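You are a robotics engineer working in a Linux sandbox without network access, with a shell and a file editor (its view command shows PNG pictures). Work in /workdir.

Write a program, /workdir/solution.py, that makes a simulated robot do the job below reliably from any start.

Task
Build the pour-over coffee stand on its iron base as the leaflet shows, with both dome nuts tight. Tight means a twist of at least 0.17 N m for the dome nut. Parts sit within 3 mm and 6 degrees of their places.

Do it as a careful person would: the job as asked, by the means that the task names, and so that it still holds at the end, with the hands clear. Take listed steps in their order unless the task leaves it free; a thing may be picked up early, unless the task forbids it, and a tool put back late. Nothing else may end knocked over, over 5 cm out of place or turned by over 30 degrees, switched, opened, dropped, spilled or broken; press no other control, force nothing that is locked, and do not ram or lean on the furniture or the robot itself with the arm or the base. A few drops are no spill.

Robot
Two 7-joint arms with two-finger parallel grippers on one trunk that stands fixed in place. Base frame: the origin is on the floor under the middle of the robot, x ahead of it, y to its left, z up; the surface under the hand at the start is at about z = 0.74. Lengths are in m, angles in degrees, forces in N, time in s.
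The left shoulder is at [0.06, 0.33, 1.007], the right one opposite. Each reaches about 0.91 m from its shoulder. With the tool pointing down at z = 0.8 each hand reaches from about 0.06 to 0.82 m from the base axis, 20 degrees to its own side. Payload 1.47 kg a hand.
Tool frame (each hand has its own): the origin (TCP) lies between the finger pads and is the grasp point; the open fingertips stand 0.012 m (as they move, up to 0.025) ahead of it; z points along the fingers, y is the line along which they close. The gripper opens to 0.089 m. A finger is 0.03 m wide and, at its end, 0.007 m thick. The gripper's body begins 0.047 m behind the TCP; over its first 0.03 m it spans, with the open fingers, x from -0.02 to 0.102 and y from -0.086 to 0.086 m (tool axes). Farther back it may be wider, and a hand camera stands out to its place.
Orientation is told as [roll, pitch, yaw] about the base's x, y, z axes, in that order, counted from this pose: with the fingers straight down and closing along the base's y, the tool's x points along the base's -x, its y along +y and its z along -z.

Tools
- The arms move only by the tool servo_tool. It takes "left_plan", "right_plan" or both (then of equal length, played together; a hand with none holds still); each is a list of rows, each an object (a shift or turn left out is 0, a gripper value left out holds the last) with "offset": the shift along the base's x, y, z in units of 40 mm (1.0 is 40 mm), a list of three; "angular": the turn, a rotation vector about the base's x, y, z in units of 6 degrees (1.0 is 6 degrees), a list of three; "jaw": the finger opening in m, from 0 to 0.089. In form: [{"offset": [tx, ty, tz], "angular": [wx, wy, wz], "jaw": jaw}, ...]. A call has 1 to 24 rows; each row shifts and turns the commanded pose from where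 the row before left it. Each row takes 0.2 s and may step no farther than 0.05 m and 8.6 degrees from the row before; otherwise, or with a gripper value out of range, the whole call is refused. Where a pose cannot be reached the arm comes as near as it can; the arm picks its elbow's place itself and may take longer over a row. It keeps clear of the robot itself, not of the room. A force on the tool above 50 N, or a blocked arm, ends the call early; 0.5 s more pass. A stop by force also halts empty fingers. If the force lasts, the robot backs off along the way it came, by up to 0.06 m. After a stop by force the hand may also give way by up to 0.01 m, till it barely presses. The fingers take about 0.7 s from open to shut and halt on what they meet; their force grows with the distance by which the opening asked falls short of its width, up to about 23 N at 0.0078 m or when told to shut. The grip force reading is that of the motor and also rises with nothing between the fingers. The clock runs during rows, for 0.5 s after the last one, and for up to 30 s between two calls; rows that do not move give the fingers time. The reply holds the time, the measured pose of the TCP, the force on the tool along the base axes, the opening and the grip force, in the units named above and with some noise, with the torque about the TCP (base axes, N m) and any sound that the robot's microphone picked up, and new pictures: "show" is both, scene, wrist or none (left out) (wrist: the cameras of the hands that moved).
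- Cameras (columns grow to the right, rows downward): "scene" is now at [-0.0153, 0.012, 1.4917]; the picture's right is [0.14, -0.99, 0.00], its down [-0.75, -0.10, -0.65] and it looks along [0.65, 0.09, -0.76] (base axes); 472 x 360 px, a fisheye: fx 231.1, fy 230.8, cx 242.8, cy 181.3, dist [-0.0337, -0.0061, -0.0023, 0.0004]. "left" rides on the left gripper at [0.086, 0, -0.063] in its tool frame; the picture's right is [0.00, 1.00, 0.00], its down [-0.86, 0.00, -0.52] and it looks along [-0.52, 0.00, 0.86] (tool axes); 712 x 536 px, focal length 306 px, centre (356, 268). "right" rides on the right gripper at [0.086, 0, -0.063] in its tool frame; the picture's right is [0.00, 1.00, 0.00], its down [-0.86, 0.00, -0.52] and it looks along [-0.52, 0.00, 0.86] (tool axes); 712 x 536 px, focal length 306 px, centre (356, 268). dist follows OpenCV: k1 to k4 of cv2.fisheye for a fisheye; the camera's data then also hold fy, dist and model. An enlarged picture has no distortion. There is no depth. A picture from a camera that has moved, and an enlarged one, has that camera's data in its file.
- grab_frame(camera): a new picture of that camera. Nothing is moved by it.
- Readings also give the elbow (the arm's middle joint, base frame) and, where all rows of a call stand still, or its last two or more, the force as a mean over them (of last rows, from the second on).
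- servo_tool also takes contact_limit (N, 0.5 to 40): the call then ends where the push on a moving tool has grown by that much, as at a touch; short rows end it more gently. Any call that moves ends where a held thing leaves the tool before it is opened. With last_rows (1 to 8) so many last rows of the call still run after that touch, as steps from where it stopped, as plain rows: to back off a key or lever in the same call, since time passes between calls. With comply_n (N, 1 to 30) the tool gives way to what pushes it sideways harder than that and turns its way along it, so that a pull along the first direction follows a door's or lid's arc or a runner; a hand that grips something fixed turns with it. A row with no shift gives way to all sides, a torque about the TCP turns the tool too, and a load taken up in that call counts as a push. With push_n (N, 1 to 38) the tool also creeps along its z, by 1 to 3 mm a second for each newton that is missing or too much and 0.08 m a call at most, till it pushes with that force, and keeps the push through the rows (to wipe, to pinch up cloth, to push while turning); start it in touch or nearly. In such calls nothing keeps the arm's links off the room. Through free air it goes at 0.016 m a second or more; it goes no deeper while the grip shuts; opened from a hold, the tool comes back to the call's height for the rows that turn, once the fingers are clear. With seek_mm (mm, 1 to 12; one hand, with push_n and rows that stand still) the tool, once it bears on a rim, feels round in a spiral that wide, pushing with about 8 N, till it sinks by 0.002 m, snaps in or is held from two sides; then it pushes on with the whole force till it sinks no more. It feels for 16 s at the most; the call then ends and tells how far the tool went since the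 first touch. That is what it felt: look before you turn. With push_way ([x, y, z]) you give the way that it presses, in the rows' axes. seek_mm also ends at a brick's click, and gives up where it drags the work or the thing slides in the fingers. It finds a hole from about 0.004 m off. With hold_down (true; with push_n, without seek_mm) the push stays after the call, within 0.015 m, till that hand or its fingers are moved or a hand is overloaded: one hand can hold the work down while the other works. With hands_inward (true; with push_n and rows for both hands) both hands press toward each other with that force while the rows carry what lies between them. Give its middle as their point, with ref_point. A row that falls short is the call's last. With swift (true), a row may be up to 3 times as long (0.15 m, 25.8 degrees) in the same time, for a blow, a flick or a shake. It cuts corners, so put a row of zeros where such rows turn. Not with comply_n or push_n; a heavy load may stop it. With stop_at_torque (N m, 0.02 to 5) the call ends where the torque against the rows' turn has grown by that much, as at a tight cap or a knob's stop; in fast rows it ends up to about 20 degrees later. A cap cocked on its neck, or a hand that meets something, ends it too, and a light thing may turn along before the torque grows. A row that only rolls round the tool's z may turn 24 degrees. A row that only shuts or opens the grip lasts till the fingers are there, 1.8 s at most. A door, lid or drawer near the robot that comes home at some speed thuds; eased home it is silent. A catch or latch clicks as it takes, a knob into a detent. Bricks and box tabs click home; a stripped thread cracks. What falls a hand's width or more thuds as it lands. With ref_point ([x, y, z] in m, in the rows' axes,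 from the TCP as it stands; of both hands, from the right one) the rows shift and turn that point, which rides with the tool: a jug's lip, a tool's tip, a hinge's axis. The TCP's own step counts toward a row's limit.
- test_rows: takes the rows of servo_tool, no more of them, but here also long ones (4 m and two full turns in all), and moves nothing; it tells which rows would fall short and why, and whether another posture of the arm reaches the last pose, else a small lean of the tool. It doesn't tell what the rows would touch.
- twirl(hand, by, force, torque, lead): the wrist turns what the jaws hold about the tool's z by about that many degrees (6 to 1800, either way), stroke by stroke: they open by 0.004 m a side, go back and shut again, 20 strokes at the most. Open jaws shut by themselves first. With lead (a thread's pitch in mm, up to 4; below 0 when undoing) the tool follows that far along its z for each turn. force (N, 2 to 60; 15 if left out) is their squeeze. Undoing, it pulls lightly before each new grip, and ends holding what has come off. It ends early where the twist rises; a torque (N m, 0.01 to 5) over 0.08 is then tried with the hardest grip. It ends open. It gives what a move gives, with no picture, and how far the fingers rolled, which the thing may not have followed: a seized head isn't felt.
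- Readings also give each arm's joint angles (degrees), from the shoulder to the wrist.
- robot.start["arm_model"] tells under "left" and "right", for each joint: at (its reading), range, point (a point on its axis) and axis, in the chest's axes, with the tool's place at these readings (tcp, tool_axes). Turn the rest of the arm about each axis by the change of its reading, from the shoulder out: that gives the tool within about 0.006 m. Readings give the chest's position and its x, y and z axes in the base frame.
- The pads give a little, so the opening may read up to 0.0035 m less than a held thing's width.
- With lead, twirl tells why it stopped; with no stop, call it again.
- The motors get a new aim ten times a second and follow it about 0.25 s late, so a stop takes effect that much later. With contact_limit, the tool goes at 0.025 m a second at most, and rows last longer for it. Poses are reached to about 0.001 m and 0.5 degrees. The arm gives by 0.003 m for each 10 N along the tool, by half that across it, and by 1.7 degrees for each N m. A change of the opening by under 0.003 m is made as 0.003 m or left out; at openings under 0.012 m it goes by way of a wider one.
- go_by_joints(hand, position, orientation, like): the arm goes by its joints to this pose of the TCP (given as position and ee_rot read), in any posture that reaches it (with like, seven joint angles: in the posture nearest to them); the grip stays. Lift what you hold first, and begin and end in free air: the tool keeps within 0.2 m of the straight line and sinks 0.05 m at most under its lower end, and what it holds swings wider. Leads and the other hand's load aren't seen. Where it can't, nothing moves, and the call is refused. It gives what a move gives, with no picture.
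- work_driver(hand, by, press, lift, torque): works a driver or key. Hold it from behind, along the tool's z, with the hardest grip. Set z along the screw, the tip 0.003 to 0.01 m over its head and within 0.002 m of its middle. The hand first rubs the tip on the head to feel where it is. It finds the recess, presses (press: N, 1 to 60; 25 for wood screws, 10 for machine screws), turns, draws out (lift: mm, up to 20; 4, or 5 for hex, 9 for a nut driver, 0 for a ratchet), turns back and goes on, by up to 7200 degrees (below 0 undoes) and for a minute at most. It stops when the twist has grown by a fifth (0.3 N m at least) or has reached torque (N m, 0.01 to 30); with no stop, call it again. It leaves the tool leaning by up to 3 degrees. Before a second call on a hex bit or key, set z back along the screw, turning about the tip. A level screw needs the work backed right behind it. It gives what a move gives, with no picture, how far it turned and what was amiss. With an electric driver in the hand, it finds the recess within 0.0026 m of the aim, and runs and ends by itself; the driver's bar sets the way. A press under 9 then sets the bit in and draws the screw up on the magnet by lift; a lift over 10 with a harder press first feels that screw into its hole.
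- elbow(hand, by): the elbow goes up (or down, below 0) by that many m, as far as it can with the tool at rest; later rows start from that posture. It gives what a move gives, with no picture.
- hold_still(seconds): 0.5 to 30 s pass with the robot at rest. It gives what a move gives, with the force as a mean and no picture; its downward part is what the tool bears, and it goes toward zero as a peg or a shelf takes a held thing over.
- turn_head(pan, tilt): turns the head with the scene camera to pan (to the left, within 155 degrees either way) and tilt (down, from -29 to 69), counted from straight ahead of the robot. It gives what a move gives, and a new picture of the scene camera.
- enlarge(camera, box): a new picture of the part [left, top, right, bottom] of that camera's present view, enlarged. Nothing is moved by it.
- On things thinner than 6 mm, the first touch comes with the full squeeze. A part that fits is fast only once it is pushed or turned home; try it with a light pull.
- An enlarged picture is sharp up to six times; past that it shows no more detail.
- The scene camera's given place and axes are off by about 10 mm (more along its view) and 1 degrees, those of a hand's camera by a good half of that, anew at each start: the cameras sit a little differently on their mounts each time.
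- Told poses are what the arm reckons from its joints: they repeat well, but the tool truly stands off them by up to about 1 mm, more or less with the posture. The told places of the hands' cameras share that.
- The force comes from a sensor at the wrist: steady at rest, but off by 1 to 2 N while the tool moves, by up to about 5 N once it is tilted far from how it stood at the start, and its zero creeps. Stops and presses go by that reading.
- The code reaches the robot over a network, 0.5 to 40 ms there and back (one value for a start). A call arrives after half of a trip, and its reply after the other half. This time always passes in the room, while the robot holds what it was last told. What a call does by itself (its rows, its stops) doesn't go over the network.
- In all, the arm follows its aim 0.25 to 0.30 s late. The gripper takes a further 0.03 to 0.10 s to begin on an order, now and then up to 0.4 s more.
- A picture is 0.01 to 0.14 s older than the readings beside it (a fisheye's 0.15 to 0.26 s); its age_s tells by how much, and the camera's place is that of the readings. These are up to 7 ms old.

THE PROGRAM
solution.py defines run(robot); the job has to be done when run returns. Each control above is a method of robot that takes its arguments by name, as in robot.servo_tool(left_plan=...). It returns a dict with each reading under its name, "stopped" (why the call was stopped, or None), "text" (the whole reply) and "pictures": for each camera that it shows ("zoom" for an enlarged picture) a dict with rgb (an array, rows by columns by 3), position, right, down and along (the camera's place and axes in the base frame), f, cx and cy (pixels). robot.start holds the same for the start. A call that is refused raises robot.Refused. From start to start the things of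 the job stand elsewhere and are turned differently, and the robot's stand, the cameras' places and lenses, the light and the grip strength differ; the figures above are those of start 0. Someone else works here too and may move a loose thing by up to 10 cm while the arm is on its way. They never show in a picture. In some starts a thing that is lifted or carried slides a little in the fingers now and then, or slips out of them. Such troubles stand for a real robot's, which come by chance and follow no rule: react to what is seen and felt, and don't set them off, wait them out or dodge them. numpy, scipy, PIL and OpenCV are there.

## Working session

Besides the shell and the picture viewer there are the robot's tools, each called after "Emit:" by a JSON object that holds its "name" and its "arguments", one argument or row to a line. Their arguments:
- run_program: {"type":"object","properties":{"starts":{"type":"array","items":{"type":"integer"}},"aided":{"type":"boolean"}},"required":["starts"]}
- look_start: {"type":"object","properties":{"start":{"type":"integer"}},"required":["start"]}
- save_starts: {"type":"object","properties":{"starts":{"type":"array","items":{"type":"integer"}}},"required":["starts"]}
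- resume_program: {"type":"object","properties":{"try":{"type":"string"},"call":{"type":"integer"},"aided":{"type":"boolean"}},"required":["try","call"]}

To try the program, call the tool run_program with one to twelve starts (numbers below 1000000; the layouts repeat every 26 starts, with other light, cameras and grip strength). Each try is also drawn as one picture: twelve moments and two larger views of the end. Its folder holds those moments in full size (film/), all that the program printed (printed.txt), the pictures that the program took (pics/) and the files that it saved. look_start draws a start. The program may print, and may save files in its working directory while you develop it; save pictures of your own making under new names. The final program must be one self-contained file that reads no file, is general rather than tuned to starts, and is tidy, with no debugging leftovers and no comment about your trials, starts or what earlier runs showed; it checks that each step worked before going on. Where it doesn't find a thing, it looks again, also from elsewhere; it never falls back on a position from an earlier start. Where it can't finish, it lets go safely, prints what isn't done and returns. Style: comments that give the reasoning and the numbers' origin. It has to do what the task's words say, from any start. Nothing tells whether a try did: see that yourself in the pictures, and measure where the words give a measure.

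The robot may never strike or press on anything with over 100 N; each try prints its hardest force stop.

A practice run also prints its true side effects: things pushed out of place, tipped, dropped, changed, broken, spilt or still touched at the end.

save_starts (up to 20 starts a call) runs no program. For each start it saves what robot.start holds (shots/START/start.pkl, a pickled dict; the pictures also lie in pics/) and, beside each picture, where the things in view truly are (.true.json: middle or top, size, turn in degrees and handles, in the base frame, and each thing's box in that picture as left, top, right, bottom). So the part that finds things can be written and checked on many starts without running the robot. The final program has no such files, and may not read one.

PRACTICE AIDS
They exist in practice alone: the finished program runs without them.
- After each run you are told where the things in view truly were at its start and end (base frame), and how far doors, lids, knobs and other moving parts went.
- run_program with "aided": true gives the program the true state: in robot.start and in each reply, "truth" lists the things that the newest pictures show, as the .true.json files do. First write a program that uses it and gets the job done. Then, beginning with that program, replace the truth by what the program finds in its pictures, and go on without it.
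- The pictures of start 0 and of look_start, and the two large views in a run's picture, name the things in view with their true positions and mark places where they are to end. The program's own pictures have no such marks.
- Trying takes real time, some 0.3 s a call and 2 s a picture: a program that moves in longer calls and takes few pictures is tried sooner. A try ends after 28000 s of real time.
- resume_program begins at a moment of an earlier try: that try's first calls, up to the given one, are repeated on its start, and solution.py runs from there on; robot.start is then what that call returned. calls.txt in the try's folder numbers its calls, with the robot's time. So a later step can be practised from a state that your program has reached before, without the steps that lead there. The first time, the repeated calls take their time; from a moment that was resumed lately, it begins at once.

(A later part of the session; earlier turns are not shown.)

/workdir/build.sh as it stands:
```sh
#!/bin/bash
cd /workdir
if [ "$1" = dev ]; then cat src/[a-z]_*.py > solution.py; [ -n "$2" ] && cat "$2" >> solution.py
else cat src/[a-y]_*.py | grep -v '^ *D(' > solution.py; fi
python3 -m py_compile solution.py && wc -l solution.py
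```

Emit:
{"name": "run_program", "arguments": {
  "starts": [1040,2081,3122,4163,5204,6245,7286]
}}

```text
start 1040: the program ran to its end; ended at 944 s after 430 calls; force stops 0; side effects: none; picture: runs/038_start1040/film.png
truly, at the start (base frame, m): iron stand base middle [0.67, 0.043, 0.759], turned -90.0 degrees; walnut post middle [0.772, 0.073, 0.814], turned -86.0 degrees; walnut post middle [0.776, 0.013, 0.814], turned -86.0 degrees; glass beaker middle [0.444, 0.188, 0.786], turned -141.0 degrees; brass bridge middle [0.554, 0.095, 0.758], turned -89.0 degrees; teal dripper middle [0.614, -0.131, 0.773], turned 18.0 degrees; mesh filter middle [0.739, -0.156, 0.772], turned -85.0 degrees; dome nut middle [0.717, 0.225, 0.75], turned 173.0 degrees; dome nut middle [0.694, 0.175, 0.75], turned -122.0 degrees; crank grip middle [0.565, -0.288, 0.758], turned -90.0 degrees; bridge rest middle [0.554, 0.095, 0.747], turned -89.0 degrees; crank nut middle [0.645, -0.278, 0.749], turned -90.0 degrees; mill crank middle [0.565, -0.391, 0.751], turned -90.0 degrees; crank spacer middle [0.645, -0.335, 0.744], turned -90.0 degrees; grind setting ring middle [0.645, -0.4, 0.75], turned -90.0 degrees; spoked bearing ring middle [0.725, -0.298, 0.75], turned -90.0 degrees
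truly, at the end (base frame, m): iron stand base middle [0.67, 0.043, 0.759], turned -90.0 degrees; walnut post middle [0.669, 0.119, 0.82], turned -92.0 degrees; walnut post middle [0.67, -0.033, 0.82], turned -91.0 degrees; glass beaker middle [0.67, 0.043, 0.8], turned 173.0 degrees; brass bridge middle [0.669, 0.043, 0.87], turned -90.0 degrees; teal dripper middle [0.669, 0.043, 0.895], turned 50.0 degrees; mesh filter middle [0.669, 0.044, 0.91], turned -103.0 degrees; dome nut middle [0.67, -0.033, 0.884], turned 76.0 degrees; dome nut middle [0.669, 0.119, 0.884], turned 70.0 degrees; brown carton back bottom flap middle [0.436, 0.67, 0.751], turned to 0.0 degrees (shut 90.0, open 0.0); brown carton back wall middle [0.525, 0.67, 0.751], turned to 178.0 degrees (shut 90.0, open 0.0); brown carton front bottom flap middle [0.436, 0.81, 0.742], turned to 0.0 degrees (shut 90.0, open 0.0); ring burr middle [0.56, -0.628, 0.75], turned -90.0 degrees; brown carton left bottom flap middle [0.44, 0.84, 0.748], turned to 0.0 degrees (shut 90.0, open 0.0); grounds drawer middle [0.597, -0.725, 0.762], turned -90.0 degrees; brown carton back top flap middle [0.614, 0.67, 0.751], turned to 0.0 degrees (shut 90.0, open 0.0)
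truly, parts that move: brown carton back bottom flap turns from 90 (shut) to 0 (open) degrees: 0 at the start, 0 to 0 on the way, 0 at the end; brown carton back wall turns from 90 (shut) to 0 (open) degrees: 178 at the start, 178 to 178 on the way, 178 at the end; brown carton front bottom flap turns from 90 (shut) to 0 (open) degrees: 0 at the start, 0 to 0 on the way, 0 at the end; brown carton left bottom flap turns from 90 (shut) to 0 (open) degrees: 0 at the start, 0 to 0 on the way, 0 at the end; brown carton back top flap turns from 90 (shut) to 0 (open) degrees: 0 at the start, 0 to 0 on the way, 0 at the end; brown carton right wall turns from 90 (shut) to 0 (open) degrees: 2 at the start, 2 to 2 on the way, 2 at the end; brown carton left wall turns from 90 (shut) to 0 (open) degrees: 2 at the start, 2 to 2 on the way, 2 at the end; brown carton right bottom flap turns from 90 (shut) to 0 (open) degrees: -0 at the start, -0 to -0 on the way, -0 at the end
Fitting the bridge: the bridge does not go into its place.
The stand is built.

start 2081: the program ran to its end; ended at 741 s after 299 calls; force stops 0; side effects: none; picture: runs/038_start2081/film.png
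truly, at the start (base frame, m): iron stand base middle [0.655, 0.019, 0.759], turned -92.0 degrees; walnut post middle [0.763, 0.113, 0.814], turned -83.0 degrees; walnut post middle [0.771, 0.053, 0.814], turned -83.0 degrees; glass beaker middle [0.381, 0.058, 0.786], turned 95.0 degrees; brass bridge middle [0.5, 0.012, 0.758], turned -94.0 degrees; teal dripper middle [0.518, -0.166, 0.773], turned 23.0 degrees; mesh filter middle [0.699, -0.179, 0.772], turned -160.0 degrees; dome nut middle [0.613, 0.211, 0.75], turned 82.0 degrees; dome nut middle [0.494, 0.133, 0.75], turned -4.0 degrees; crank grip middle [0.565, -0.288, 0.758], turned -90.0 degrees; crank nut middle [0.645, -0.278, 0.749], turned -90.0 degrees; crank spacer middle [0.645, -0.335, 0.744], turned -90.0 degrees; mill crank middle [0.565, -0.391, 0.751], turned -90.0 degrees; grind setting ring middle [0.645, -0.4, 0.75], turned -90.0 degrees; spoked bearing ring middle [0.725, -0.298, 0.75], turned -90.0 degrees; copper hopper middle [0.735, -0.39, 0.767], turned -90.0 degrees
truly, at the end (base frame, m): iron stand base middle [0.655, 0.019, 0.759], turned -93.0 degrees; walnut post middle [0.652, -0.057, 0.82], turned -4.0 degrees; walnut post middle [0.658, 0.095, 0.82], turned -95.0 degrees; glass beaker middle [0.656, 0.019, 0.8], turned 74.0 degrees; brass bridge middle [0.655, 0.019, 0.87], turned -92.0 degrees; teal dripper middle [0.655, 0.019, 0.895], turned 51.0 degrees; mesh filter middle [0.655, 0.02, 0.91], turned 179.0 degrees; dome nut middle [0.658, 0.095, 0.884], turned 54.0 degrees; dome nut middle [0.652, -0.057, 0.884], turned -49.0 degrees; brown carton back bottom flap middle [0.436, 0.67, 0.751], turned to 0.0 degrees (shut 90.0, open 0.0); brown carton back wall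 middle [0.525, 0.67, 0.751], turned to 178.0 degrees (shut 90.0, open 0.0); brown carton front bottom flap middle [0.436, 0.81, 0.742], turned to 0.0 degrees (shut 90.0, open 0.0); ring burr middle [0.56, -0.628, 0.75], turned -90.0 degrees; brown carton left bottom flap middle [0.44, 0.84, 0.748], turned to 0.0 degrees (shut 90.0, open 0.0); grounds drawer middle [0.597, -0.725, 0.762], turned -90.0 degrees; brown carton back top flap middle [0.614, 0.67, 0.751], turned to 0.0 degrees (shut 90.0, open 0.0)
truly, parts that move: brown carton back bottom flap turns from 90 (shut) to 0 (open) degrees: 0 at the start, 0 to 0 on the way, 0 at the end; brown carton right bottom flap turns from 90 (shut) to 0 (open) degrees: -0 at the start, -0 to -0 on the way, -0 at the end; brown carton back wall turns from 90 (shut) to 0 (open) degrees: 178 at the start, 178 to 178 on the way, 178 at the end; brown carton front bottom flap turns from 90 (shut) to 0 (open) degrees: 0 at the start, 0 to 0 on the way, 0 at the end; brown carton left bottom flap turns from 90 (shut) to 0 (open) degrees: 0 at the start, 0 to 0 on the way, 0 at the end; brown carton back top flap turns from 90 (shut) to 0 (open) degrees: 0 at the start, 0 to 0 on the way, 0 at the end; brown carton right top flap turns from 90 (shut) to 0 (open) degrees: -0 at the start, -0 to -0 on the way, -0 at the end; brown carton right wall turns from 90 (shut) to 0 (open) degrees: 2 at the start, 2 to 2 on the way, 2 at the end
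The stand is built.

start 3122: the program ran to its end; ended at 864 s after 366 calls; force stops 0; side effects: none; picture: runs/038_start3122/film.png
truly, at the start (base frame, m): iron stand base middle [0.67, 0.042, 0.759], turned -88.0 degrees; walnut post middle [0.773, 0.021, 0.814], turned -95.0 degrees; walnut post middle [0.768, -0.039, 0.814], turned -95.0 degrees; glass beaker middle [0.402, 0.164, 0.786], turned -125.0 degrees; brass bridge middle [0.505, 0.039, 0.758], turned -92.0 degrees; teal dripper middle [0.508, -0.164, 0.773], turned 64.0 degrees; mesh filter middle [0.692, -0.145, 0.772], turned -97.0 degrees; dome nut middle [0.565, 0.223, 0.75], turned 71.0 degrees; dome nut middle [0.676, 0.2, 0.75], turned -177.0 degrees; crank grip middle [0.565, -0.288, 0.758], turned -90.0 degrees; bridge rest middle [0.505, 0.039, 0.747], turned -92.0 degrees; crank nut middle [0.645, -0.278, 0.749], turned -90.0 degrees; red tape gun middle [0.569, 0.454, 0.769], turned 10.0 degrees; mill crank middle [0.565, -0.391, 0.751], turned -90.0 degrees; crank spacer middle [0.645, -0.335, 0.744], turned -90.0 degrees; spoked bearing ring middle [0.725, -0.298, 0.75], turned -90.0 degrees
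truly, at the end (base frame, m): iron stand base middle [0.67, 0.042, 0.759], turned -88.0 degrees; walnut post middle [0.673, -0.034, 0.82], turned -90.0 degrees; walnut post middle [0.668, 0.118, 0.82], turned 179.0 degrees; glass beaker middle [0.671, 0.042, 0.8], turned -156.0 degrees; brass bridge middle [0.67, 0.042, 0.87], turned -88.0 degrees; teal dripper middle [0.67, 0.043, 0.895], turned 98.0 degrees; mesh filter middle [0.672, 0.041, 0.91], turned -39.0 degrees; dome nut middle [0.673, -0.034, 0.884], turned 18.0 degrees; dome nut middle [0.668, 0.118, 0.884], turned 85.0 degrees; brown carton back bottom flap middle [0.436, 0.67, 0.751], turned to 0.0 degrees (shut 90.0, open 0.0); brown carton back wall middle [0.525, 0.67, 0.751], turned to 178.0 degrees (shut 90.0, open 0.0); brown carton front bottom flap middle [0.436, 0.81, 0.742], turned to 0.0 degrees (shut 90.0, open 0.0); ring burr middle [0.56, -0.628, 0.75], turned -90.0 degrees; brown carton left bottom flap middle [0.44, 0.84, 0.748], turned to 0.0 degrees (shut 90.0, open 0.0); grounds drawer middle [0.597, -0.725, 0.762], turned -90.0 degrees; brown carton back top flap middle [0.614, 0.67, 0.751], turned to 0.0 degrees (shut 90.0, open 0.0)
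truly, parts that move: brown carton back bottom flap turns from 90 (shut) to 0 (open) degrees: 0 at the start, 0 to 0 on the way, 0 at the end; brown carton back wall turns from 90 (shut) to 0 (open) degrees: 178 at the start, 178 to 178 on the way, 178 at the end; brown carton front bottom flap turns from 90 (shut) to 0 (open) degrees: 0 at the start, 0 to 0 on the way, 0 at the end; brown carton left bottom flap turns from 90 (shut) to 0 (open) degrees: 0 at the start, 0 to 0 on the way, 0 at the end; brown carton back top flap turns from 90 (shut) to 0 (open) degrees: 0 at the start, 0 to 0 on the way, 0 at the end; brown carton right wall turns from 90 (shut) to 0 (open) degrees: 2 at the start, 2 to 2 on the way, 2 at the end; brown carton right bottom flap turns from 90 (shut) to 0 (open) degrees: -0 at the start, -0 to -0 on the way, -0 at the end; brown carton left wall turns from 90 (shut) to 0 (open) degrees: 2 at the start, 2 to 2 on the way, 2 at the end
Fitting the filter: the filter is not where it was.
The stand is built.

start 4163: the program ran to its end; ended at 774 s after 348 calls; force stops 0; side effects: none; picture: runs/038_start4163/film.png
truly, at the start (base frame, m): iron stand base middle [0.665, 0.0, 0.759], turned -90.0 degrees; walnut post middle [0.776, 0.13, 0.814], turned -89.0 degrees; walnut post middle [0.777, 0.07, 0.814], turned -89.0 degrees; glass beaker middle [0.578, 0.195, 0.786], turned 95.0 degrees; brass bridge middle [0.515, -0.002, 0.758], turned -57.0 degrees; teal dripper middle [0.45, -0.16, 0.773], turned 178.0 degrees; mesh filter middle [0.688, -0.184, 0.772], turned -16.0 degrees; dome nut middle [0.456, 0.178, 0.75], turned 22.0 degrees; dome nut middle [0.692, 0.15, 0.75], turned 24.0 degrees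; bridge rest middle [0.515, -0.002, 0.747], turned -57.0 degrees; crank grip middle [0.565, -0.288, 0.758], turned -90.0 degrees; crank nut middle [0.645, -0.278, 0.749], turned -90.0 degrees; mill crank middle [0.565, -0.391, 0.751], turned -90.0 degrees; red tape gun middle [0.569, 0.454, 0.769], turned 10.0 degrees; crank spacer middle [0.645, -0.335, 0.744], turned -90.0 degrees; grind setting ring middle [0.645, -0.4, 0.75], turned -90.0 degrees
truly, at the end (base frame, m): iron stand base middle [0.665, 0.0, 0.759], turned -90.0 degrees; walnut post middle [0.665, -0.075, 0.82], turned -92.0 degrees; walnut post middle [0.665, 0.076, 0.82], turned -92.0 degrees; glass beaker middle [0.666, 0.001, 0.8], turned 53.0 degrees; brass bridge middle [0.664, 0.0, 0.87], turned -90.0 degrees; teal dripper middle [0.664, 0.001, 0.895], turned -139.0 degrees; mesh filter middle [0.665, 0.001, 0.91], turned -26.0 degrees; dome nut middle [0.665, -0.075, 0.884], turned -37.0 degrees; dome nut middle [0.665, 0.076, 0.884], turned 90.0 degrees; brown carton back bottom flap middle [0.436, 0.67, 0.751], turned to 0.0 degrees (shut 90.0, open 0.0); brown carton back wall middle [0.525, 0.67, 0.751], turned to 178.0 degrees (shut 90.0, open 0.0); brown carton front bottom flap middle [0.436, 0.81, 0.742], turned to 0.0 degrees (shut 90.0, open 0.0); ring burr middle [0.56, -0.628, 0.75], turned -90.0 degrees; brown carton left bottom flap middle [0.44, 0.84, 0.748], turned to 0.0 degrees (shut 90.0, open 0.0); grounds drawer middle [0.597, -0.725, 0.762], turned -90.0 degrees; brown carton back top flap middle [0.614, 0.67, 0.751], turned to 0.0 degrees (shut 90.0, open 0.0)
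truly, parts that move: brown carton back bottom flap turns from 90 (shut) to 0 (open) degrees: 0 at the start, 0 to 0 on the way, 0 at the end; brown carton right bottom flap turns from 90 (shut) to 0 (open) degrees: -0 at the start, -0 to -0 on the way, -0 at the end; brown carton back wall turns from 90 (shut) to 0 (open) degrees: 178 at the start, 178 to 178 on the way, 178 at the end; brown carton right wall turns from 90 (shut) to 0 (open) degrees: 2 at the start, 2 to 2 on the way, 2 at the end; brown carton front bottom flap turns from 90 (shut) to 0 (open) degrees: 0 at the start, 0 to 0 on the way, 0 at the end; brown carton left bottom flap turns from 90 (shut) to 0 (open) degrees: 0 at the start, 0 to 0 on the way, 0 at the end; brown carton back top flap turns from 90 (shut) to 0 (open) degrees: 0 at the start, 0 to 0 on the way, 0 at the end
Fitting the bridge: a part slipped out of the left hand.
The stand is built.

start 5204: the program ran to its end; ended at 742 s after 297 calls; force stops 0; side effects: none; picture: runs/038_start5204/film.png
truly, at the start (base frame, m): iron stand base middle [0.651, 0.101, 0.759], turned -90.0 degrees; walnut post middle [0.76, 0.152, 0.814], turned -82.0 degrees; walnut post middle [0.769, 0.092, 0.814], turned -82.0 degrees; glass beaker middle [0.724, 0.27, 0.786], turned -31.0 degrees; brass bridge middle [0.527, 0.071, 0.758], turned -97.0 degrees; teal dripper middle [0.487, -0.107, 0.773], turned -38.0 degrees; mesh filter middle [0.727, -0.075, 0.772], turned 67.0 degrees; dome nut middle [0.572, 0.278, 0.75], turned -107.0 degrees; dome nut middle [0.531, 0.197, 0.75], turned 9.0 degrees; crank grip middle [0.565, -0.238, 0.758], turned -90.0 degrees; bridge rest middle [0.527, 0.071, 0.747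], turned -97.0 degrees; crank nut middle [0.645, -0.228, 0.749], turned -90.0 degrees; red tape gun middle [0.569, 0.504, 0.769], turned 10.0 degrees; crank spacer middle [0.645, -0.285, 0.744], turned -90.0 degrees; mill crank middle [0.565, -0.341, 0.751], turned -90.0 degrees; spoked bearing ring middle [0.725, -0.248, 0.75], turned -90.0 degrees
truly, at the end (base frame, m): iron stand base middle [0.651, 0.101, 0.759], turned -90.0 degrees; walnut post middle [0.65, 0.025, 0.82], turned -1.0 degrees; walnut post middle [0.651, 0.177, 0.82], turned -93.0 degrees; glass beaker middle [0.65, 0.1, 0.8], turned -90.0 degrees; brass bridge middle [0.651, 0.101, 0.87], turned -90.0 degrees; teal dripper middle [0.651, 0.101, 0.895], turned -7.0 degrees; mesh filter middle [0.651, 0.101, 0.91], turned 53.0 degrees; dome nut middle [0.65, 0.025, 0.884], turned -162.0 degrees; dome nut middle [0.651, 0.177, 0.884], turned -43.0 degrees; brown carton back bottom flap middle [0.436, 0.72, 0.751], turned to 0.0 degrees (shut 90.0, open 0.0); brown carton back wall middle [0.525, 0.72, 0.751], turned to 178.0 degrees (shut 90.0, open 0.0); ring burr middle [0.56, -0.578, 0.75], turned -90.0 degrees; red tape gun middle [0.569, 0.504, 0.769], turned 10.0 degrees; grounds drawer middle [0.597, -0.675, 0.762], turned -90.0 degrees; brown carton front bottom flap middle [0.436, 0.86, 0.742], turned to 0.0 degrees (shut 90.0, open 0.0); brown carton left bottom flap middle [0.44, 0.89, 0.748], turned to 0.0 degrees (shut 90.0, open 0.0)
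truly, parts that move: brown carton back bottom flap turns from 90 (shut) to 0 (open) degrees: 0 at the start, 0 to 0 on the way, 0 at the end; brown carton back wall turns from 90 (shut) to 0 (open) degrees: 178 at the start, 178 to 178 on the way, 178 at the end; brown carton front bottom flap turns from 90 (shut) to 0 (open) degrees: 0 at the start, 0 to 0 on the way, 0 at the end; brown carton left bottom flap turns from 90 (shut) to 0 (open) degrees: 0 at the start, 0 to 0 on the way, 0 at the end; brown carton right top flap turns from 90 (shut) to 0 (open) degrees: -0 at the start, -0 to -0 on the way, -0 at the end; brown carton back top flap turns from 90 (shut) to 0 (open) degrees: 0 at the start, 0 to 0 on the way, 0 at the end; brown carton right bottom flap turns from 90 (shut) to 0 (open) degrees: -0 at the start, -0 to -0 on the way, -0 at the end; brown carton right wall turns from 90 (shut) to 0 (open) degrees: 2 at the start, 2 to 2 on the way, 2 at the end
The stand is built.

start 6245: the program ran to its end; ended at 1006 s after 472 calls; force stops 0; side effects: none; picture: runs/038_start6245/film.png
truly, at the start (base frame, m): iron stand base middle [0.664, -0.065, 0.759], turned -87.0 degrees; walnut post middle [0.766, 0.08, 0.814], turned -92.0 degrees; walnut post middle [0.764, 0.02, 0.814], turned -92.0 degrees; glass beaker middle [0.597, 0.092, 0.786], turned -122.0 degrees; brass bridge middle [0.546, -0.056, 0.758], turned -85.0 degrees; teal dripper middle [0.452, -0.23, 0.773], turned -58.0 degrees; mesh filter middle [0.619, -0.272, 0.772], turned 93.0 degrees; dome nut middle [0.411, 0.019, 0.75], turned 74.0 degrees; dome nut middle [0.503, 0.128, 0.75], turned -67.0 degrees; crank grip middle [0.565, -0.388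, 0.758], turned -90.0 degrees; red tape gun middle [0.569, 0.354, 0.769], turned 10.0 degrees; bridge rest middle [0.546, -0.056, 0.747], turned -85.0 degrees; crank nut middle [0.645, -0.378, 0.749], turned -90.0 degrees; mill crank middle [0.565, -0.491, 0.751], turned -90.0 degrees
truly, at the end (base frame, m): iron stand base middle [0.664, -0.065, 0.759], turned -87.0 degrees; walnut post middle [0.668, -0.141, 0.82], turned -89.0 degrees; walnut post middle [0.66, 0.011, 0.82], turned -89.0 degrees; glass beaker middle [0.664, -0.064, 0.8], turned -72.0 degrees; brass bridge middle [0.664, -0.065, 0.87], turned -87.0 degrees; teal dripper middle [0.664, -0.065, 0.895], turned -13.0 degrees; mesh filter middle [0.666, -0.065, 0.91], turned 169.0 degrees; dome nut middle [0.668, -0.141, 0.884], turned 38.0 degrees; dome nut middle [0.66, 0.011, 0.884], turned -102.0 degrees; brown carton back bottom flap middle [0.436, 0.57, 0.751], turned to 0.0 degrees (shut 90.0, open 0.0); brown carton front bottom flap middle [0.436, 0.71, 0.742], turned to 0.0 degrees (shut 90.0, open 0.0); brown carton left bottom flap middle [0.44, 0.74, 0.748], turned to 0.0 degrees (shut 90.0, open 0.0); brown carton back wall middle [0.525, 0.57, 0.751], turned to 178.0 degrees (shut 90.0, open 0.0); brown carton left wall middle [0.525, 0.74, 0.748], turned to 2.0 degrees (shut 90.0, open 0.0); ring burr middle [0.56, -0.728, 0.75], turned -90.0 degrees; mill crank middle [0.565, -0.491, 0.751], turned -90.0 degrees
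truly, parts that move: brown carton right top flap turns from 90 (shut) to 0 (open) degrees: -0 at the start, -0 to -0 on the way, -0 at the end; brown carton right wall turns from 90 (shut) to 0 (open) degrees: 2 at the start, 2 to 2 on the way, 2 at the end; brown carton back top flap turns from 90 (shut) to 0 (open) degrees: 0 at the start, 0 to 0 on the way, 0 at the end; brown carton back bottom flap turns from 90 (shut) to 0 (open) degrees: 0 at the start, 0 to 0 on the way, 0 at the end; brown carton right bottom flap turns from 90 (shut) to 0 (open) degrees: -0 at the start, -0 to -0 on the way, -0 at the end; brown carton front bottom flap turns from 90 (shut) to 0 (open) degrees: 0 at the start, 0 to 0 on the way, 0 at the end; brown carton left bottom flap turns from 90 (shut) to 0 (open) degrees: 0 at the start, 0 to 0 on the way, 0 at the end; brown carton back wall turns from 90 (shut) to 0 (open) degrees: 178 at the start, 178 to 178 on the way, 178 at the end
Fitting the nut: a part slipped out of the left hand.
Fitting the filter: a part slipped out of the right hand.
Fitting the filter: the filter does not sit right.
The stand is built.

start 7286: the program ran to its end; ended at 740 s after 301 calls; force stops 0; side effects: none; picture: runs/038_start7286/film.png
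truly, at the start (base frame, m): iron stand base middle [0.665, -0.004, 0.759], turned -84.0 degrees; walnut post middle [0.773, 0.049, 0.814], turned -83.0 degrees; walnut post middle [0.78, -0.011, 0.814], turned -83.0 degrees; glass beaker middle [0.351, 0.043, 0.786], turned 45.0 degrees; brass bridge middle [0.521, -0.012, 0.758], turned -92.0 degrees; teal dripper middle [0.58, -0.193, 0.773], turned 4.0 degrees; mesh filter middle [0.714, -0.225, 0.772], turned -97.0 degrees; dome nut middle [0.714, 0.141, 0.75], turned 79.0 degrees; dome nut middle [0.549, 0.162, 0.75], turned 114.0 degrees; red tape gun middle [0.569, 0.404, 0.769], turned 10.0 degrees; bridge rest middle [0.521, -0.012, 0.747], turned -92.0 degrees; crank grip middle [0.565, -0.338, 0.758], turned -90.0 degrees; crank nut middle [0.645, -0.328, 0.749], turned -90.0 degrees; crank spacer middle [0.645, -0.385, 0.744], turned -90.0 degrees; mill crank middle [0.565, -0.441, 0.751], turned -90.0 degrees; brown carton right bottom flap middle [0.44, 0.59, 0.744], turned to -0.0 degrees (shut 90.0, open 0.0)
truly, at the end (base frame, m): iron stand base middle [0.665, -0.004, 0.759], turned -84.0 degrees; walnut post middle [0.673, -0.079, 0.82], turned 5.0 degrees; walnut post middle [0.656, 0.072, 0.82], turned -86.0 degrees; glass beaker middle [0.664, -0.004, 0.8], turned 36.0 degrees; brass bridge middle [0.664, -0.004, 0.87], turned -83.0 degrees; teal dripper middle [0.664, -0.004, 0.895], turned 39.0 degrees; mesh filter middle [0.666, -0.004, 0.91], turned -62.0 degrees; dome nut middle [0.656, 0.072, 0.884], turned -13.0 degrees; dome nut middle [0.673, -0.079, 0.884], turned 69.0 degrees; brown carton back bottom flap middle [0.436, 0.62, 0.751], turned to 0.0 degrees (shut 90.0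, open 0.0); brown carton front bottom flap middle [0.436, 0.76, 0.742], turned to 0.0 degrees (shut 90.0, open 0.0); brown carton back wall middle [0.525, 0.62, 0.751], turned to 178.0 degrees (shut 90.0, open 0.0); brown carton left bottom flap middle [0.44, 0.79, 0.748], turned to 0.0 degrees (shut 90.0, open 0.0); ring burr middle [0.56, -0.678, 0.75], turned -90.0 degrees; brown carton left wall middle [0.525, 0.79, 0.748], turned to 2.0 degrees (shut 90.0, open 0.0); brown carton back top flap middle [0.614, 0.62, 0.751], turned to 0.0 degrees (shut 90.0, open 0.0)
truly, parts that move: brown carton right bottom flap turns from 90 (shut) to 0 (open) degrees: -0 at the start, -0 to -0 on the way, -0 at the end; brown carton back bottom flap turns from 90 (shut) to 0 (open) degrees: 0 at the start, 0 to 0 on the way, 0 at the end; brown carton front bottom flap turns from 90 (shut) to 0 (open) degrees: 0 at the start, 0 to 0 on the way, 0 at the end; brown carton back wall turns from 90 (shut) to 0 (open) degrees: 178 at the start, 178 to 178 on the way, 178 at the end; brown carton left bottom flap turns from 90 (shut) to 0 (open) degrees: 0 at the start, 0 to 0 on the way, 0 at the end; brown carton right wall turns from 90 (shut) to 0 (open) degrees: 2 at the start, 2 to 2 on the way, 2 at the end; brown carton left wall turns from 90 (shut) to 0 (open) degrees: 2 at the start, 2 to 2 on the way, 2 at the end; brown carton back top flap turns from 90 (shut) to 0 (open) degrees: 0 at the start, 0 to 0 on the way, 0 at the end
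The stand is built.
```

```bash
cd /workdir; sed -n '135,260p' runs/038_start1040/calls.txt | tr '\n' ';' | cut -c1-3500; echo; ls runs/038_start1040/pics | grep png | tr '\n' ' '; cat src/z_dev.py; cat mont.py; cat resume.sh
```

```text
135 187.2 s servo_tool;136 188.2 s servo_tool;137 189.8 s servo_tool;138 192.3 s go_by_joints;139 193.5 s servo_tool;140 193.5 s grab_frame;141 193.6 s enlarge;142 196.8 s go_by_joints;143 197.6 s servo_tool;144 197.6 s grab_frame;145 200.2 s servo_tool;146 200.2 s grab_frame;147 200.2 s enlarge;148 201.0 s servo_tool;149 202.0 s servo_tool;150 203.8 s servo_tool;151 203.8 s grab_frame;152 205.2 s servo_tool;153 206.9 s servo_tool;154 208.3 s servo_tool;155 210.6 s servo_tool;156 211.7 s servo_tool;157 211.8 s grab_frame;158 212.9 s servo_tool;159 216.2 s servo_tool;160 217.2 s servo_tool;161 218.8 s servo_tool;162 218.8 s grab_frame;163 220.0 s servo_tool;164 223.2 s servo_tool;165 224.2 s servo_tool;166 225.7 s servo_tool;167 225.7 s grab_frame;168 226.9 s servo_tool;169 230.2 s servo_tool;170 231.1 s servo_tool;171 232.7 s servo_tool;172 232.7 s grab_frame;173 233.9 s servo_tool;174 237.2 s servo_tool;175 238.1 s servo_tool;176 239.7 s servo_tool;177 239.7 s grab_frame;178 240.9 s servo_tool;179 244.2 s servo_tool;180 245.1 s servo_tool;181 246.7 s servo_tool;182 248.7 s servo_tool;183 252.7 s servo_tool;184 254.8 s servo_tool;185 254.9 s grab_frame;186 256.2 s servo_tool;187 258.5 s servo_tool;188 259.7 s servo_tool;189 260.9 s servo_tool;190 261.8 s servo_tool;191 263.9 s servo_tool;192 267.8 s go_by_joints;193 268.9 s servo_tool;194 268.9 s grab_frame;195 271.4 s go_by_joints;196 272.4 s servo_tool;197 272.4 s grab_frame;198 274.7 s go_by_joints;199 275.7 s servo_tool;200 275.7 s grab_frame;201 277.3 s go_by_joints;202 278.3 s servo_tool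;203 278.3 s grab_frame;204 280.2 s go_by_joints;205 281.1 s servo_tool;206 281.1 s grab_frame;207 282.8 s go_by_joints;208 283.7 s servo_tool;209 283.8 s grab_frame;210 286.0 s go_by_joints;211 289.6 s go_by_joints;212 290.6 s servo_tool;213 290.6 s grab_frame;214 293.1 s go_by_joints;215 294.1 s servo_tool;216 294.1 s grab_frame;217 296.4 s go_by_joints;218 297.4 s servo_tool;219 297.4 s grab_frame;220 299.7 s go_by_joints;221 301.5 s servo_tool;222 301.5 s grab_frame;223 303.2 s go_by_joints;224 304.1 s servo_tool;225 304.2 s grab_frame;226 305.8 s go_by_joints;227 306.8 s servo_tool;228 306.8 s grab_frame;229 310.6 s go_by_joints;230 312.4 s go_by_joints;231 315.0 s servo_tool;232 315.0 s grab_frame;233 315.0 s enlarge;234 315.8 s servo_tool;235 316.8 s servo_tool;236 318.6 s servo_tool;237 318.6 s grab_frame;238 319.8 s servo_tool;239 321.5 s servo_tool;240 323.3 s servo_tool;241 327.2 s servo_tool;242 328.4 s servo_tool;243 328.4 s grab_frame;244 329.8 s servo_tool;245 335.1 s servo_tool;246 336.6 s servo_tool;247 337.7 s servo_tool;248 338.9 s servo_tool;249 339.7 s servo_tool;250 341.0 s servo_tool;251 343.3 s go_by_joints;252 344.5 s servo_tool;253 344.5 s grab_frame;254 344.5 s enlarge;255 360.7 s go_by_joints;256 361.4 s servo_tool;257 361.4 s grab_frame;258 364.1 s servo_tool;259 364.1 s grab_frame;260 364.1 s enlarge;

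000_left.png 000_right.png 000_scene.png 005_left.png 008_left.png 012_left.png 015_left.png 019_left.png 022_left.png 025_left.png 030_right.png 034_right.png 037_right.png 041_right.png 044_right.png 048_right.png 051_right.png 057_left.png 059_left.png 060_zoom.png 065_left.png 072_left.png 073_zoom.png 094_left.png 095_zoom.png 100_right.png 102_right.png 103_zoom.png 108_right.png 115_right.png 116_zoom.png 135_right.png 136_zoom.png 141_left.png 143_left.png 144_zoom.png 148_left.png 156_left.png 166_left.png 167_zoom.png 170_left.png 173_left.png 174_zoom.png 178_left.png 185_left.png 190_left.png 196_left.png 201_left.png 207_left.png 216_left.png 226_left.png 229_left.png 232_left.png 235_left.png 238_left.png 242_left.png 246_right.png 249_right.png 252_right.png 256_right.png 259_right.png 262_right.png 266_left.png 267_zoom.png 272_left.png 278_left.png 289_left.png 290_zoom.png 294_left.png 296_left.png 297_zoom.png 301_left.png 308_left.png 318_right.png 321_right.png 322_zoom.png 326_right.png 332_right.png 333_zoom.png 353_right.png 354_zoom.png 358_left.png 360_left.png 361_zoom.png 365_left.png 371_left.png 380_left.png 382_left.png 383_zoom.png 387_left.png 394_left.png 395_zoom.png 415_left.png 416_zoom.png 420_right.png 422_right.png 423_zoom.png 427_right.png 433_right.png 442_right.png 443_zoom.png 447_right.png 448_zoom.png 451_right.png 453_right.png 454_zoom.png 458_right.png 464_right.png 474_right.png 475_zoom.png 479_right.png 480_zoom.png 
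# ================= DEV TAIL (not part of the program) =================
import sys,pickle,traceback,time as _time
_log=None; _n=[0]; _shots=[]; _truth={}
def D(*a): print(*a,file=_log); _log.flush()
def _fmt(T): return '(%.1f %.1f %.1f) yaw %.1f lean %.1f'%(*(T[:3,3]*1e3),heading(T[:3,0]),lean(T))
_fit=fit
def fit(shape,guess,views,*a,**k):
    r=_fit(shape,guess,views,*a,**k)
    who=sys._getframe(1).f_code.co_name
    if who not in('sightings','refine_mount','<listcomp>') and _log:
        name=next((n for n,s in SHAPES.items() if s is shape),'?'); _n[0]+=1
        D('  fit#%d %s/%s %s v%s sup %.2f n %d moved %s'%(_n[0],sys._getframe(2).f_code.co_name,who,name,[getattr(v,'id',-1) for v in views],r.support,r.count,np.round((r.pose-guess)[:3,3]*1e3,1)),_fmt(r.pose))
        _fits.append((_n[0],name,shape if name=='?' else None,guess,[getattr(v,'id',-1) for v in views],a,dict(k,free=[np.packbits(v.free) for v in views] if len(views)<4 else None),r.pose))
    return r
_fits=[]
_look=Arm.look
def _lk(self,*a,**k):
    v=_look(self,*a,**k); v.id=len(_shots); _shots.append(dict(side=self.side,png=cv2.imencode('.jpg',v.rgb[...,::-1],[cv2.IMWRITE_JPEG_QUALITY,97,cv2.IMWRITE_JPEG_SAMPLING_FACTOR,cv2.IMWRITE_JPEG_SAMPLING_FACTOR_444])[1],pose=v.pose,f=v.f,centre=v.centre,tool=v.tool,opening=v.opening)); return v
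_mount=View.mount
def _mt(self,eye):
    _mount(self,eye)
    if hasattr(self,'id'): _shots[self.id]['pose']=self.pose
View.mount=_mt
Arm.look=_lk
class _Spy:
    def __init__(s,r): s.r=r; s.start=r.start; s.Refused=r.Refused; s.n=0
    def __getattr__(s,name):
        def f(**k):
            r=getattr(s.r,name)(**k); s.n+=1
            s.truth=r.get('truth') or []
            if name in('grab_frame','enlarge'): return r
            side='left' if 'left_plan' in k or k.get('hand')=='left' else 'right'
            opt={a:b for a,b in k.items() if not a.endswith('_plan') and a not in('position','orientation','like','hand')}
            if side+'_position' in r:
                known=('time:','left_','right_','chest','head pan','left joints allow','right joints allow')
                extra=[l for l in r['text'].split('\n') if not l.startswith(known)]
                fr=sys._getframe(1); names=[]
                while fr and len(names)<3:
                    if fr.f_code.co_name not in('servo','follow','go'): names.append(fr.f_code.co_name)
                    fr=fr.f_back
                D('%d t%.0f %s %s %s'%(s.n,r['time'],side[0].upper(),'<'.join(names[:2]),opt or ''),np.round(np.array(r[side+'_position'])*1e3,1).tolist(),'F',r[side+'_ft_force'],'T',r[side+'_ft_torque'],'jaw %.1f/%.0f'%(r[side+'_grip_width']*1e3,r[side+'_grip_force']),'q',[int(q) for q in r[side+'_joint angles']],'STOP '+str(r['stopped']).replace('the force on the tool changed by as much as was asked; the commanded pose now lies on the row\'s line, as far along as the tool got','TOUCH') if r['stopped'] else '',[e for e in extra if e!=r['stopped']] or '')
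            else: D(s.n,name,r['text'])
            return r
        return f
def _save():
    out=_shots
    pickle.dump(dict(states=_states,views=out,fits=[(n,name,None if sh is None else [tuple(p) for p in sh],g,ids,a,k,T) for n,name,sh,g,ids,a,k,T in _fits]),open('data.pkl','wb'))
_states=[]; _spy=[None]; _fp=Job.fit_part
def _dump(job):
    th=job.parts+job.fixtures
    return dict(call=_spy[0].n,things=[(t.kind,t.pose.tolist()) for t in th],np=len(job.parts),stand=[th.index(t) for t in job.stand],area=[float(a) for a in job.area],arm=job.arms.index(job.arm),
      arms=[dict(told_eye=a.told_eye.tolist(),table=float(a.table),eye=a.eye.tolist(),aim=a.aim.tolist()) for a in job.arms])
def _fit_part(self,seat):
    if _skip: return _skip.pop(0)
    _states.append(_dump(self)); D('STEP',len(self.stand),seat.kind,'call',_spy[0].n,'real %.0f'%(_time.time()-_t0)); return _fp(self,seat)
Job.fit_part=_fit_part; _skip=[]; _t0=_time.time()
def _restore(robot,st):
    P=robot.start.setdefault('pictures',{})
    for s_ in('left','right'): P.setdefault(s_,dict(position=[0,0,0],right=[1,0,0],down=[0,1,0],along=[0,0,1]))
    job=Job(robot); th=[Thing(k,np.array(p)) for k,p in st['things']]
    job.parts,job.fixtures=th[:st['np']],th[st['np']:]; job.stand=[th[i] for i in st['stand']]; job.area=tuple(st['area']); job.arm=job.arms[st['arm']]
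    for a,d in zip(job.arms,st['arms']): a.told_eye,a.table,a.eye,a.aim=np.array(d['told_eye']),d['table'],np.array(d['eye']),np.array(d['aim'])
    _skip[:]=job.stand[1:]; _spy[0].n=st['call']; ff=job.far_first
    def far_first(seats):
        done=[t for t in job.stand if t.kind==seats[0].kind]
        return sorted(seats,key=lambda s:apart(s.pose(),done[0].pose)) if done else ff(seats)
    job.far_first=far_first
    return job
_run=globals().get('run')
def run(robot):
    global _log
    _log=open('log.txt','w'); t=_time.time()
    _spy[0]=_Spy(robot)
    try: (globals().get('dev') or _run)(_spy[0])
    except Exception: D(traceback.format_exc()); print('CRASH',traceback.format_exc()[-200:])
    import resource; D('real',round(_time.time()-t),'cpu',round(_time.process_time()),'MB',resource.getrusage(0).ru_maxrss//1024); _save()
import sys
from PIL import Image
def mont(files,out,cols=2,scale=1.0):
    ims=[Image.open(f).convert('RGB') for f in files]
    ims=[i.resize((int(i.width*scale),int(i.height*scale)),Image.LANCZOS) for i in ims]
    w=max(i.width for i in ims);h=max(i.height for i in ims)
    rows=(len(ims)+cols-1)//cols
    M=Image.new('RGB',(w*cols,h*rows))
    for k,i in enumerate(ims): M.paste(i,((k%cols)*w,(k//cols)*h))
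    M.save(out)
if __name__=='__main__':
    mont(sys.argv[4:],sys.argv[1],int(sys.argv[2]),float(sys.argv[3]))
#!/bin/bash
# resume.sh RUN STEP [extra]: builds solution.py that goes on from the saved state before that step (= number of parts in the stand)
cd /workdir
python3 - "$1" "$2" <<'PY'
import pickle,sys
st=[s for s in pickle.load(open(f'runs/{sys.argv[1]}/data.pkl','rb'))['states'] if len(s['stand'])==int(sys.argv[2])][0]
open('tmp/_res.py','w').write(f'_ST={st!r}\ndef dev(robot):\n    _restore(robot,_ST).build()\n'); print('resume at call',st['call'])
PY
[ -n "$3" ] && cat "$3" >> tmp/_res.py
./build.sh dev tmp/_res.py
```

```bash
cd /workdir; P=runs/038_start1040/pics; python3 mont.py tmp/m.png 2 1.0 $P/178_left.png $P/185_left.png $P/207_left.png $P/278_left.png; cp -r $P tmp/pics1040; rm -rf runs/038*/pics; ./build.sh dev
```

```text
1688 solution.py
```

View /workdir/tmp/m.png

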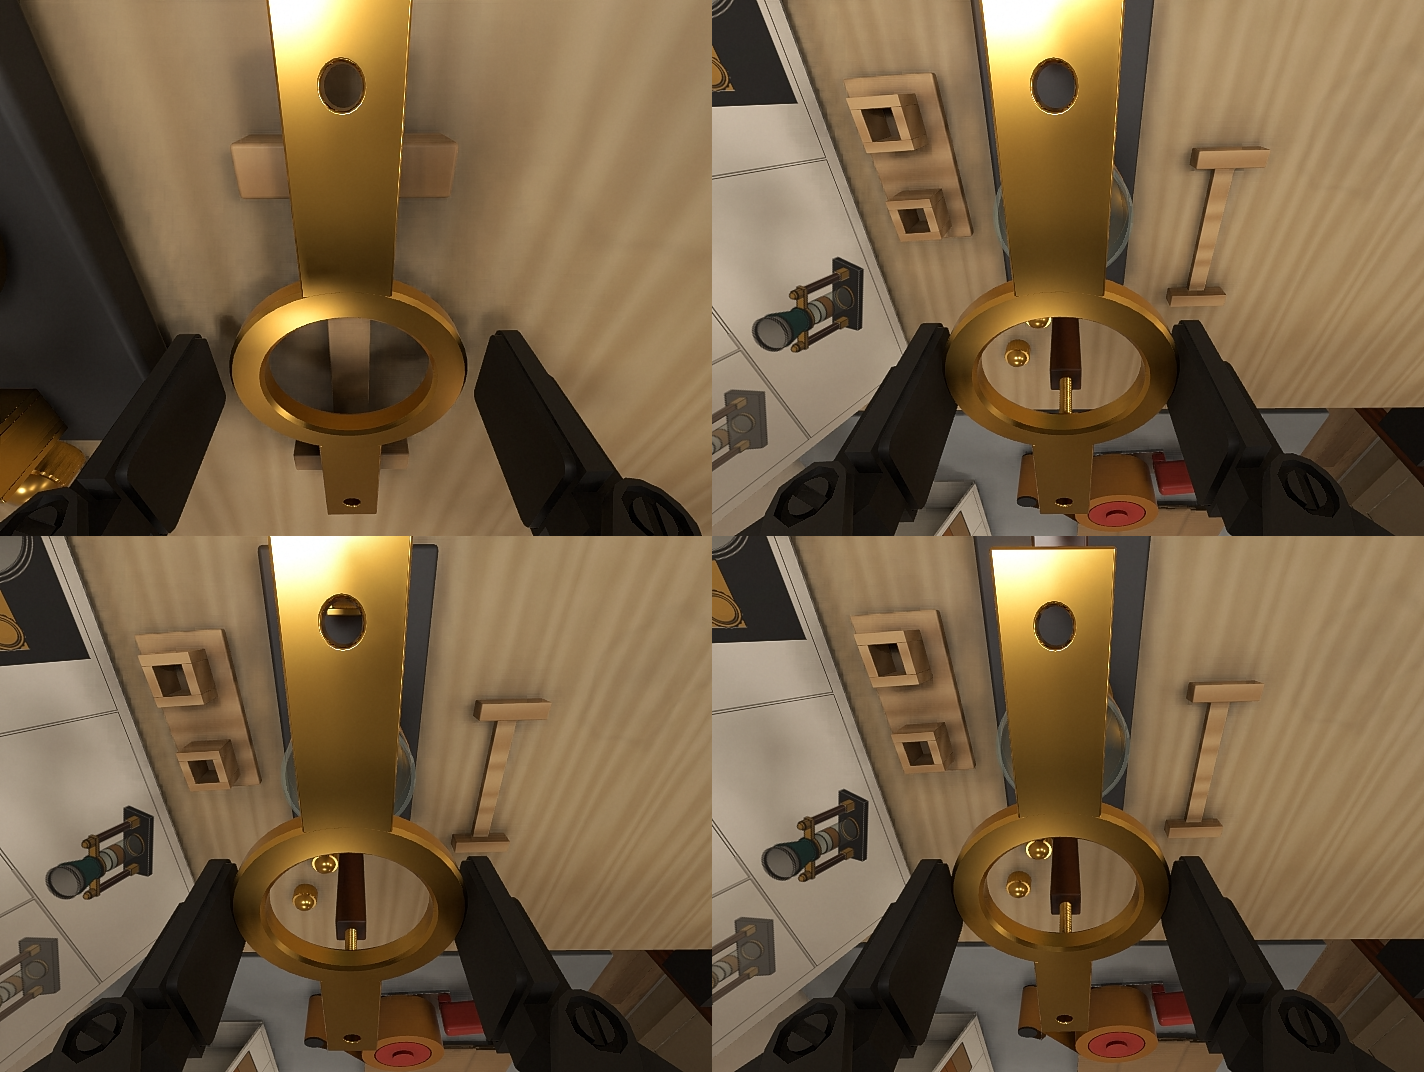

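Emit:
{"name": "run_program", "arguments": {
  "starts": [1040],
  "aided": true
}}

```text
start 1040: the program ran to its end; ended at 828 s after 344 calls; force stops 0; side effects: none; picture: runs/039_start1040/film.png
truly, at the start (base frame, m): iron stand base middle [0.67, 0.043, 0.759], turned -90.0 degrees; walnut post middle [0.772, 0.073, 0.814], turned -86.0 degrees; walnut post middle [0.776, 0.013, 0.814], turned -86.0 degrees; glass beaker middle [0.444, 0.188, 0.786], turned -141.0 degrees; brass bridge middle [0.554, 0.095, 0.758], turned -89.0 degrees; teal dripper middle [0.614, -0.131, 0.773], turned 18.0 degrees; mesh filter middle [0.739, -0.156, 0.772], turned -85.0 degrees; dome nut middle [0.717, 0.225, 0.75], turned 173.0 degrees; dome nut middle [0.694, 0.175, 0.75], turned -122.0 degrees; crank grip middle [0.565, -0.288, 0.758], turned -90.0 degrees; bridge rest middle [0.554, 0.095, 0.747], turned -89.0 degrees; crank nut middle [0.645, -0.278, 0.749], turned -90.0 degrees; mill crank middle [0.565, -0.391, 0.751], turned -90.0 degrees; crank spacer middle [0.645, -0.335, 0.744], turned -90.0 degrees; grind setting ring middle [0.645, -0.4, 0.75], turned -90.0 degrees; spoked bearing ring middle [0.725, -0.298, 0.75], turned -90.0 degrees
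truly, at the end (base frame, m): iron stand base middle [0.67, 0.043, 0.759], turned -90.0 degrees; walnut post middle [0.669, 0.119, 0.82], turned -92.0 degrees; walnut post middle [0.67, -0.033, 0.82], turned -91.0 degrees; glass beaker middle [0.67, 0.043, 0.8], turned -172.0 degrees; brass bridge middle [0.669, 0.043, 0.87], turned -89.0 degrees; teal dripper middle [0.668, 0.043, 0.895], turned 49.0 degrees; mesh filter middle [0.669, 0.044, 0.91], turned -103.0 degrees; dome nut middle [0.67, -0.033, 0.884], turned 76.0 degrees; dome nut middle [0.669, 0.119, 0.884], turned 67.0 degrees; brown carton back bottom flap middle [0.436, 0.67, 0.751], turned to 0.0 degrees (shut 90.0, open 0.0); brown carton back wall middle [0.525, 0.67, 0.751], turned to 178.0 degrees (shut 90.0, open 0.0); brown carton front bottom flap middle [0.436, 0.81, 0.742], turned to 0.0 degrees (shut 90.0, open 0.0); ring burr middle [0.56, -0.628, 0.75], turned -90.0 degrees; brown carton left bottom flap middle [0.44, 0.84, 0.748], turned to 0.0 degrees (shut 90.0, open 0.0); grounds drawer middle [0.597, -0.725, 0.762], turned -90.0 degrees; brown carton back top flap middle [0.614, 0.67, 0.751], turned to 0.0 degrees (shut 90.0, open 0.0)
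truly, parts that move: brown carton back bottom flap turns from 90 (shut) to 0 (open) degrees: 0 at the start, 0 to 0 on the way, 0 at the end; brown carton back wall turns from 90 (shut) to 0 (open) degrees: 178 at the start, 178 to 178 on the way, 178 at the end; brown carton front bottom flap turns from 90 (shut) to 0 (open) degrees: 0 at the start, 0 to 0 on the way, 0 at the end; brown carton left bottom flap turns from 90 (shut) to 0 (open) degrees: 0 at the start, 0 to 0 on the way, 0 at the end; brown carton back top flap turns from 90 (shut) to 0 (open) degrees: 0 at the start, 0 to 0 on the way, 0 at the end; brown carton left wall turns from 90 (shut) to 0 (open) degrees: 2 at the start, 2 to 2 on the way, 2 at the end; brown carton right bottom flap turns from 90 (shut) to 0 (open) degrees: -0 at the start, -0 to -0 on the way, -0 at the end; brown carton right wall turns from 90 (shut) to 0 (open) degrees: 2 at the start, 2 to 2 on the way, 2 at the end
The stand is built.
```

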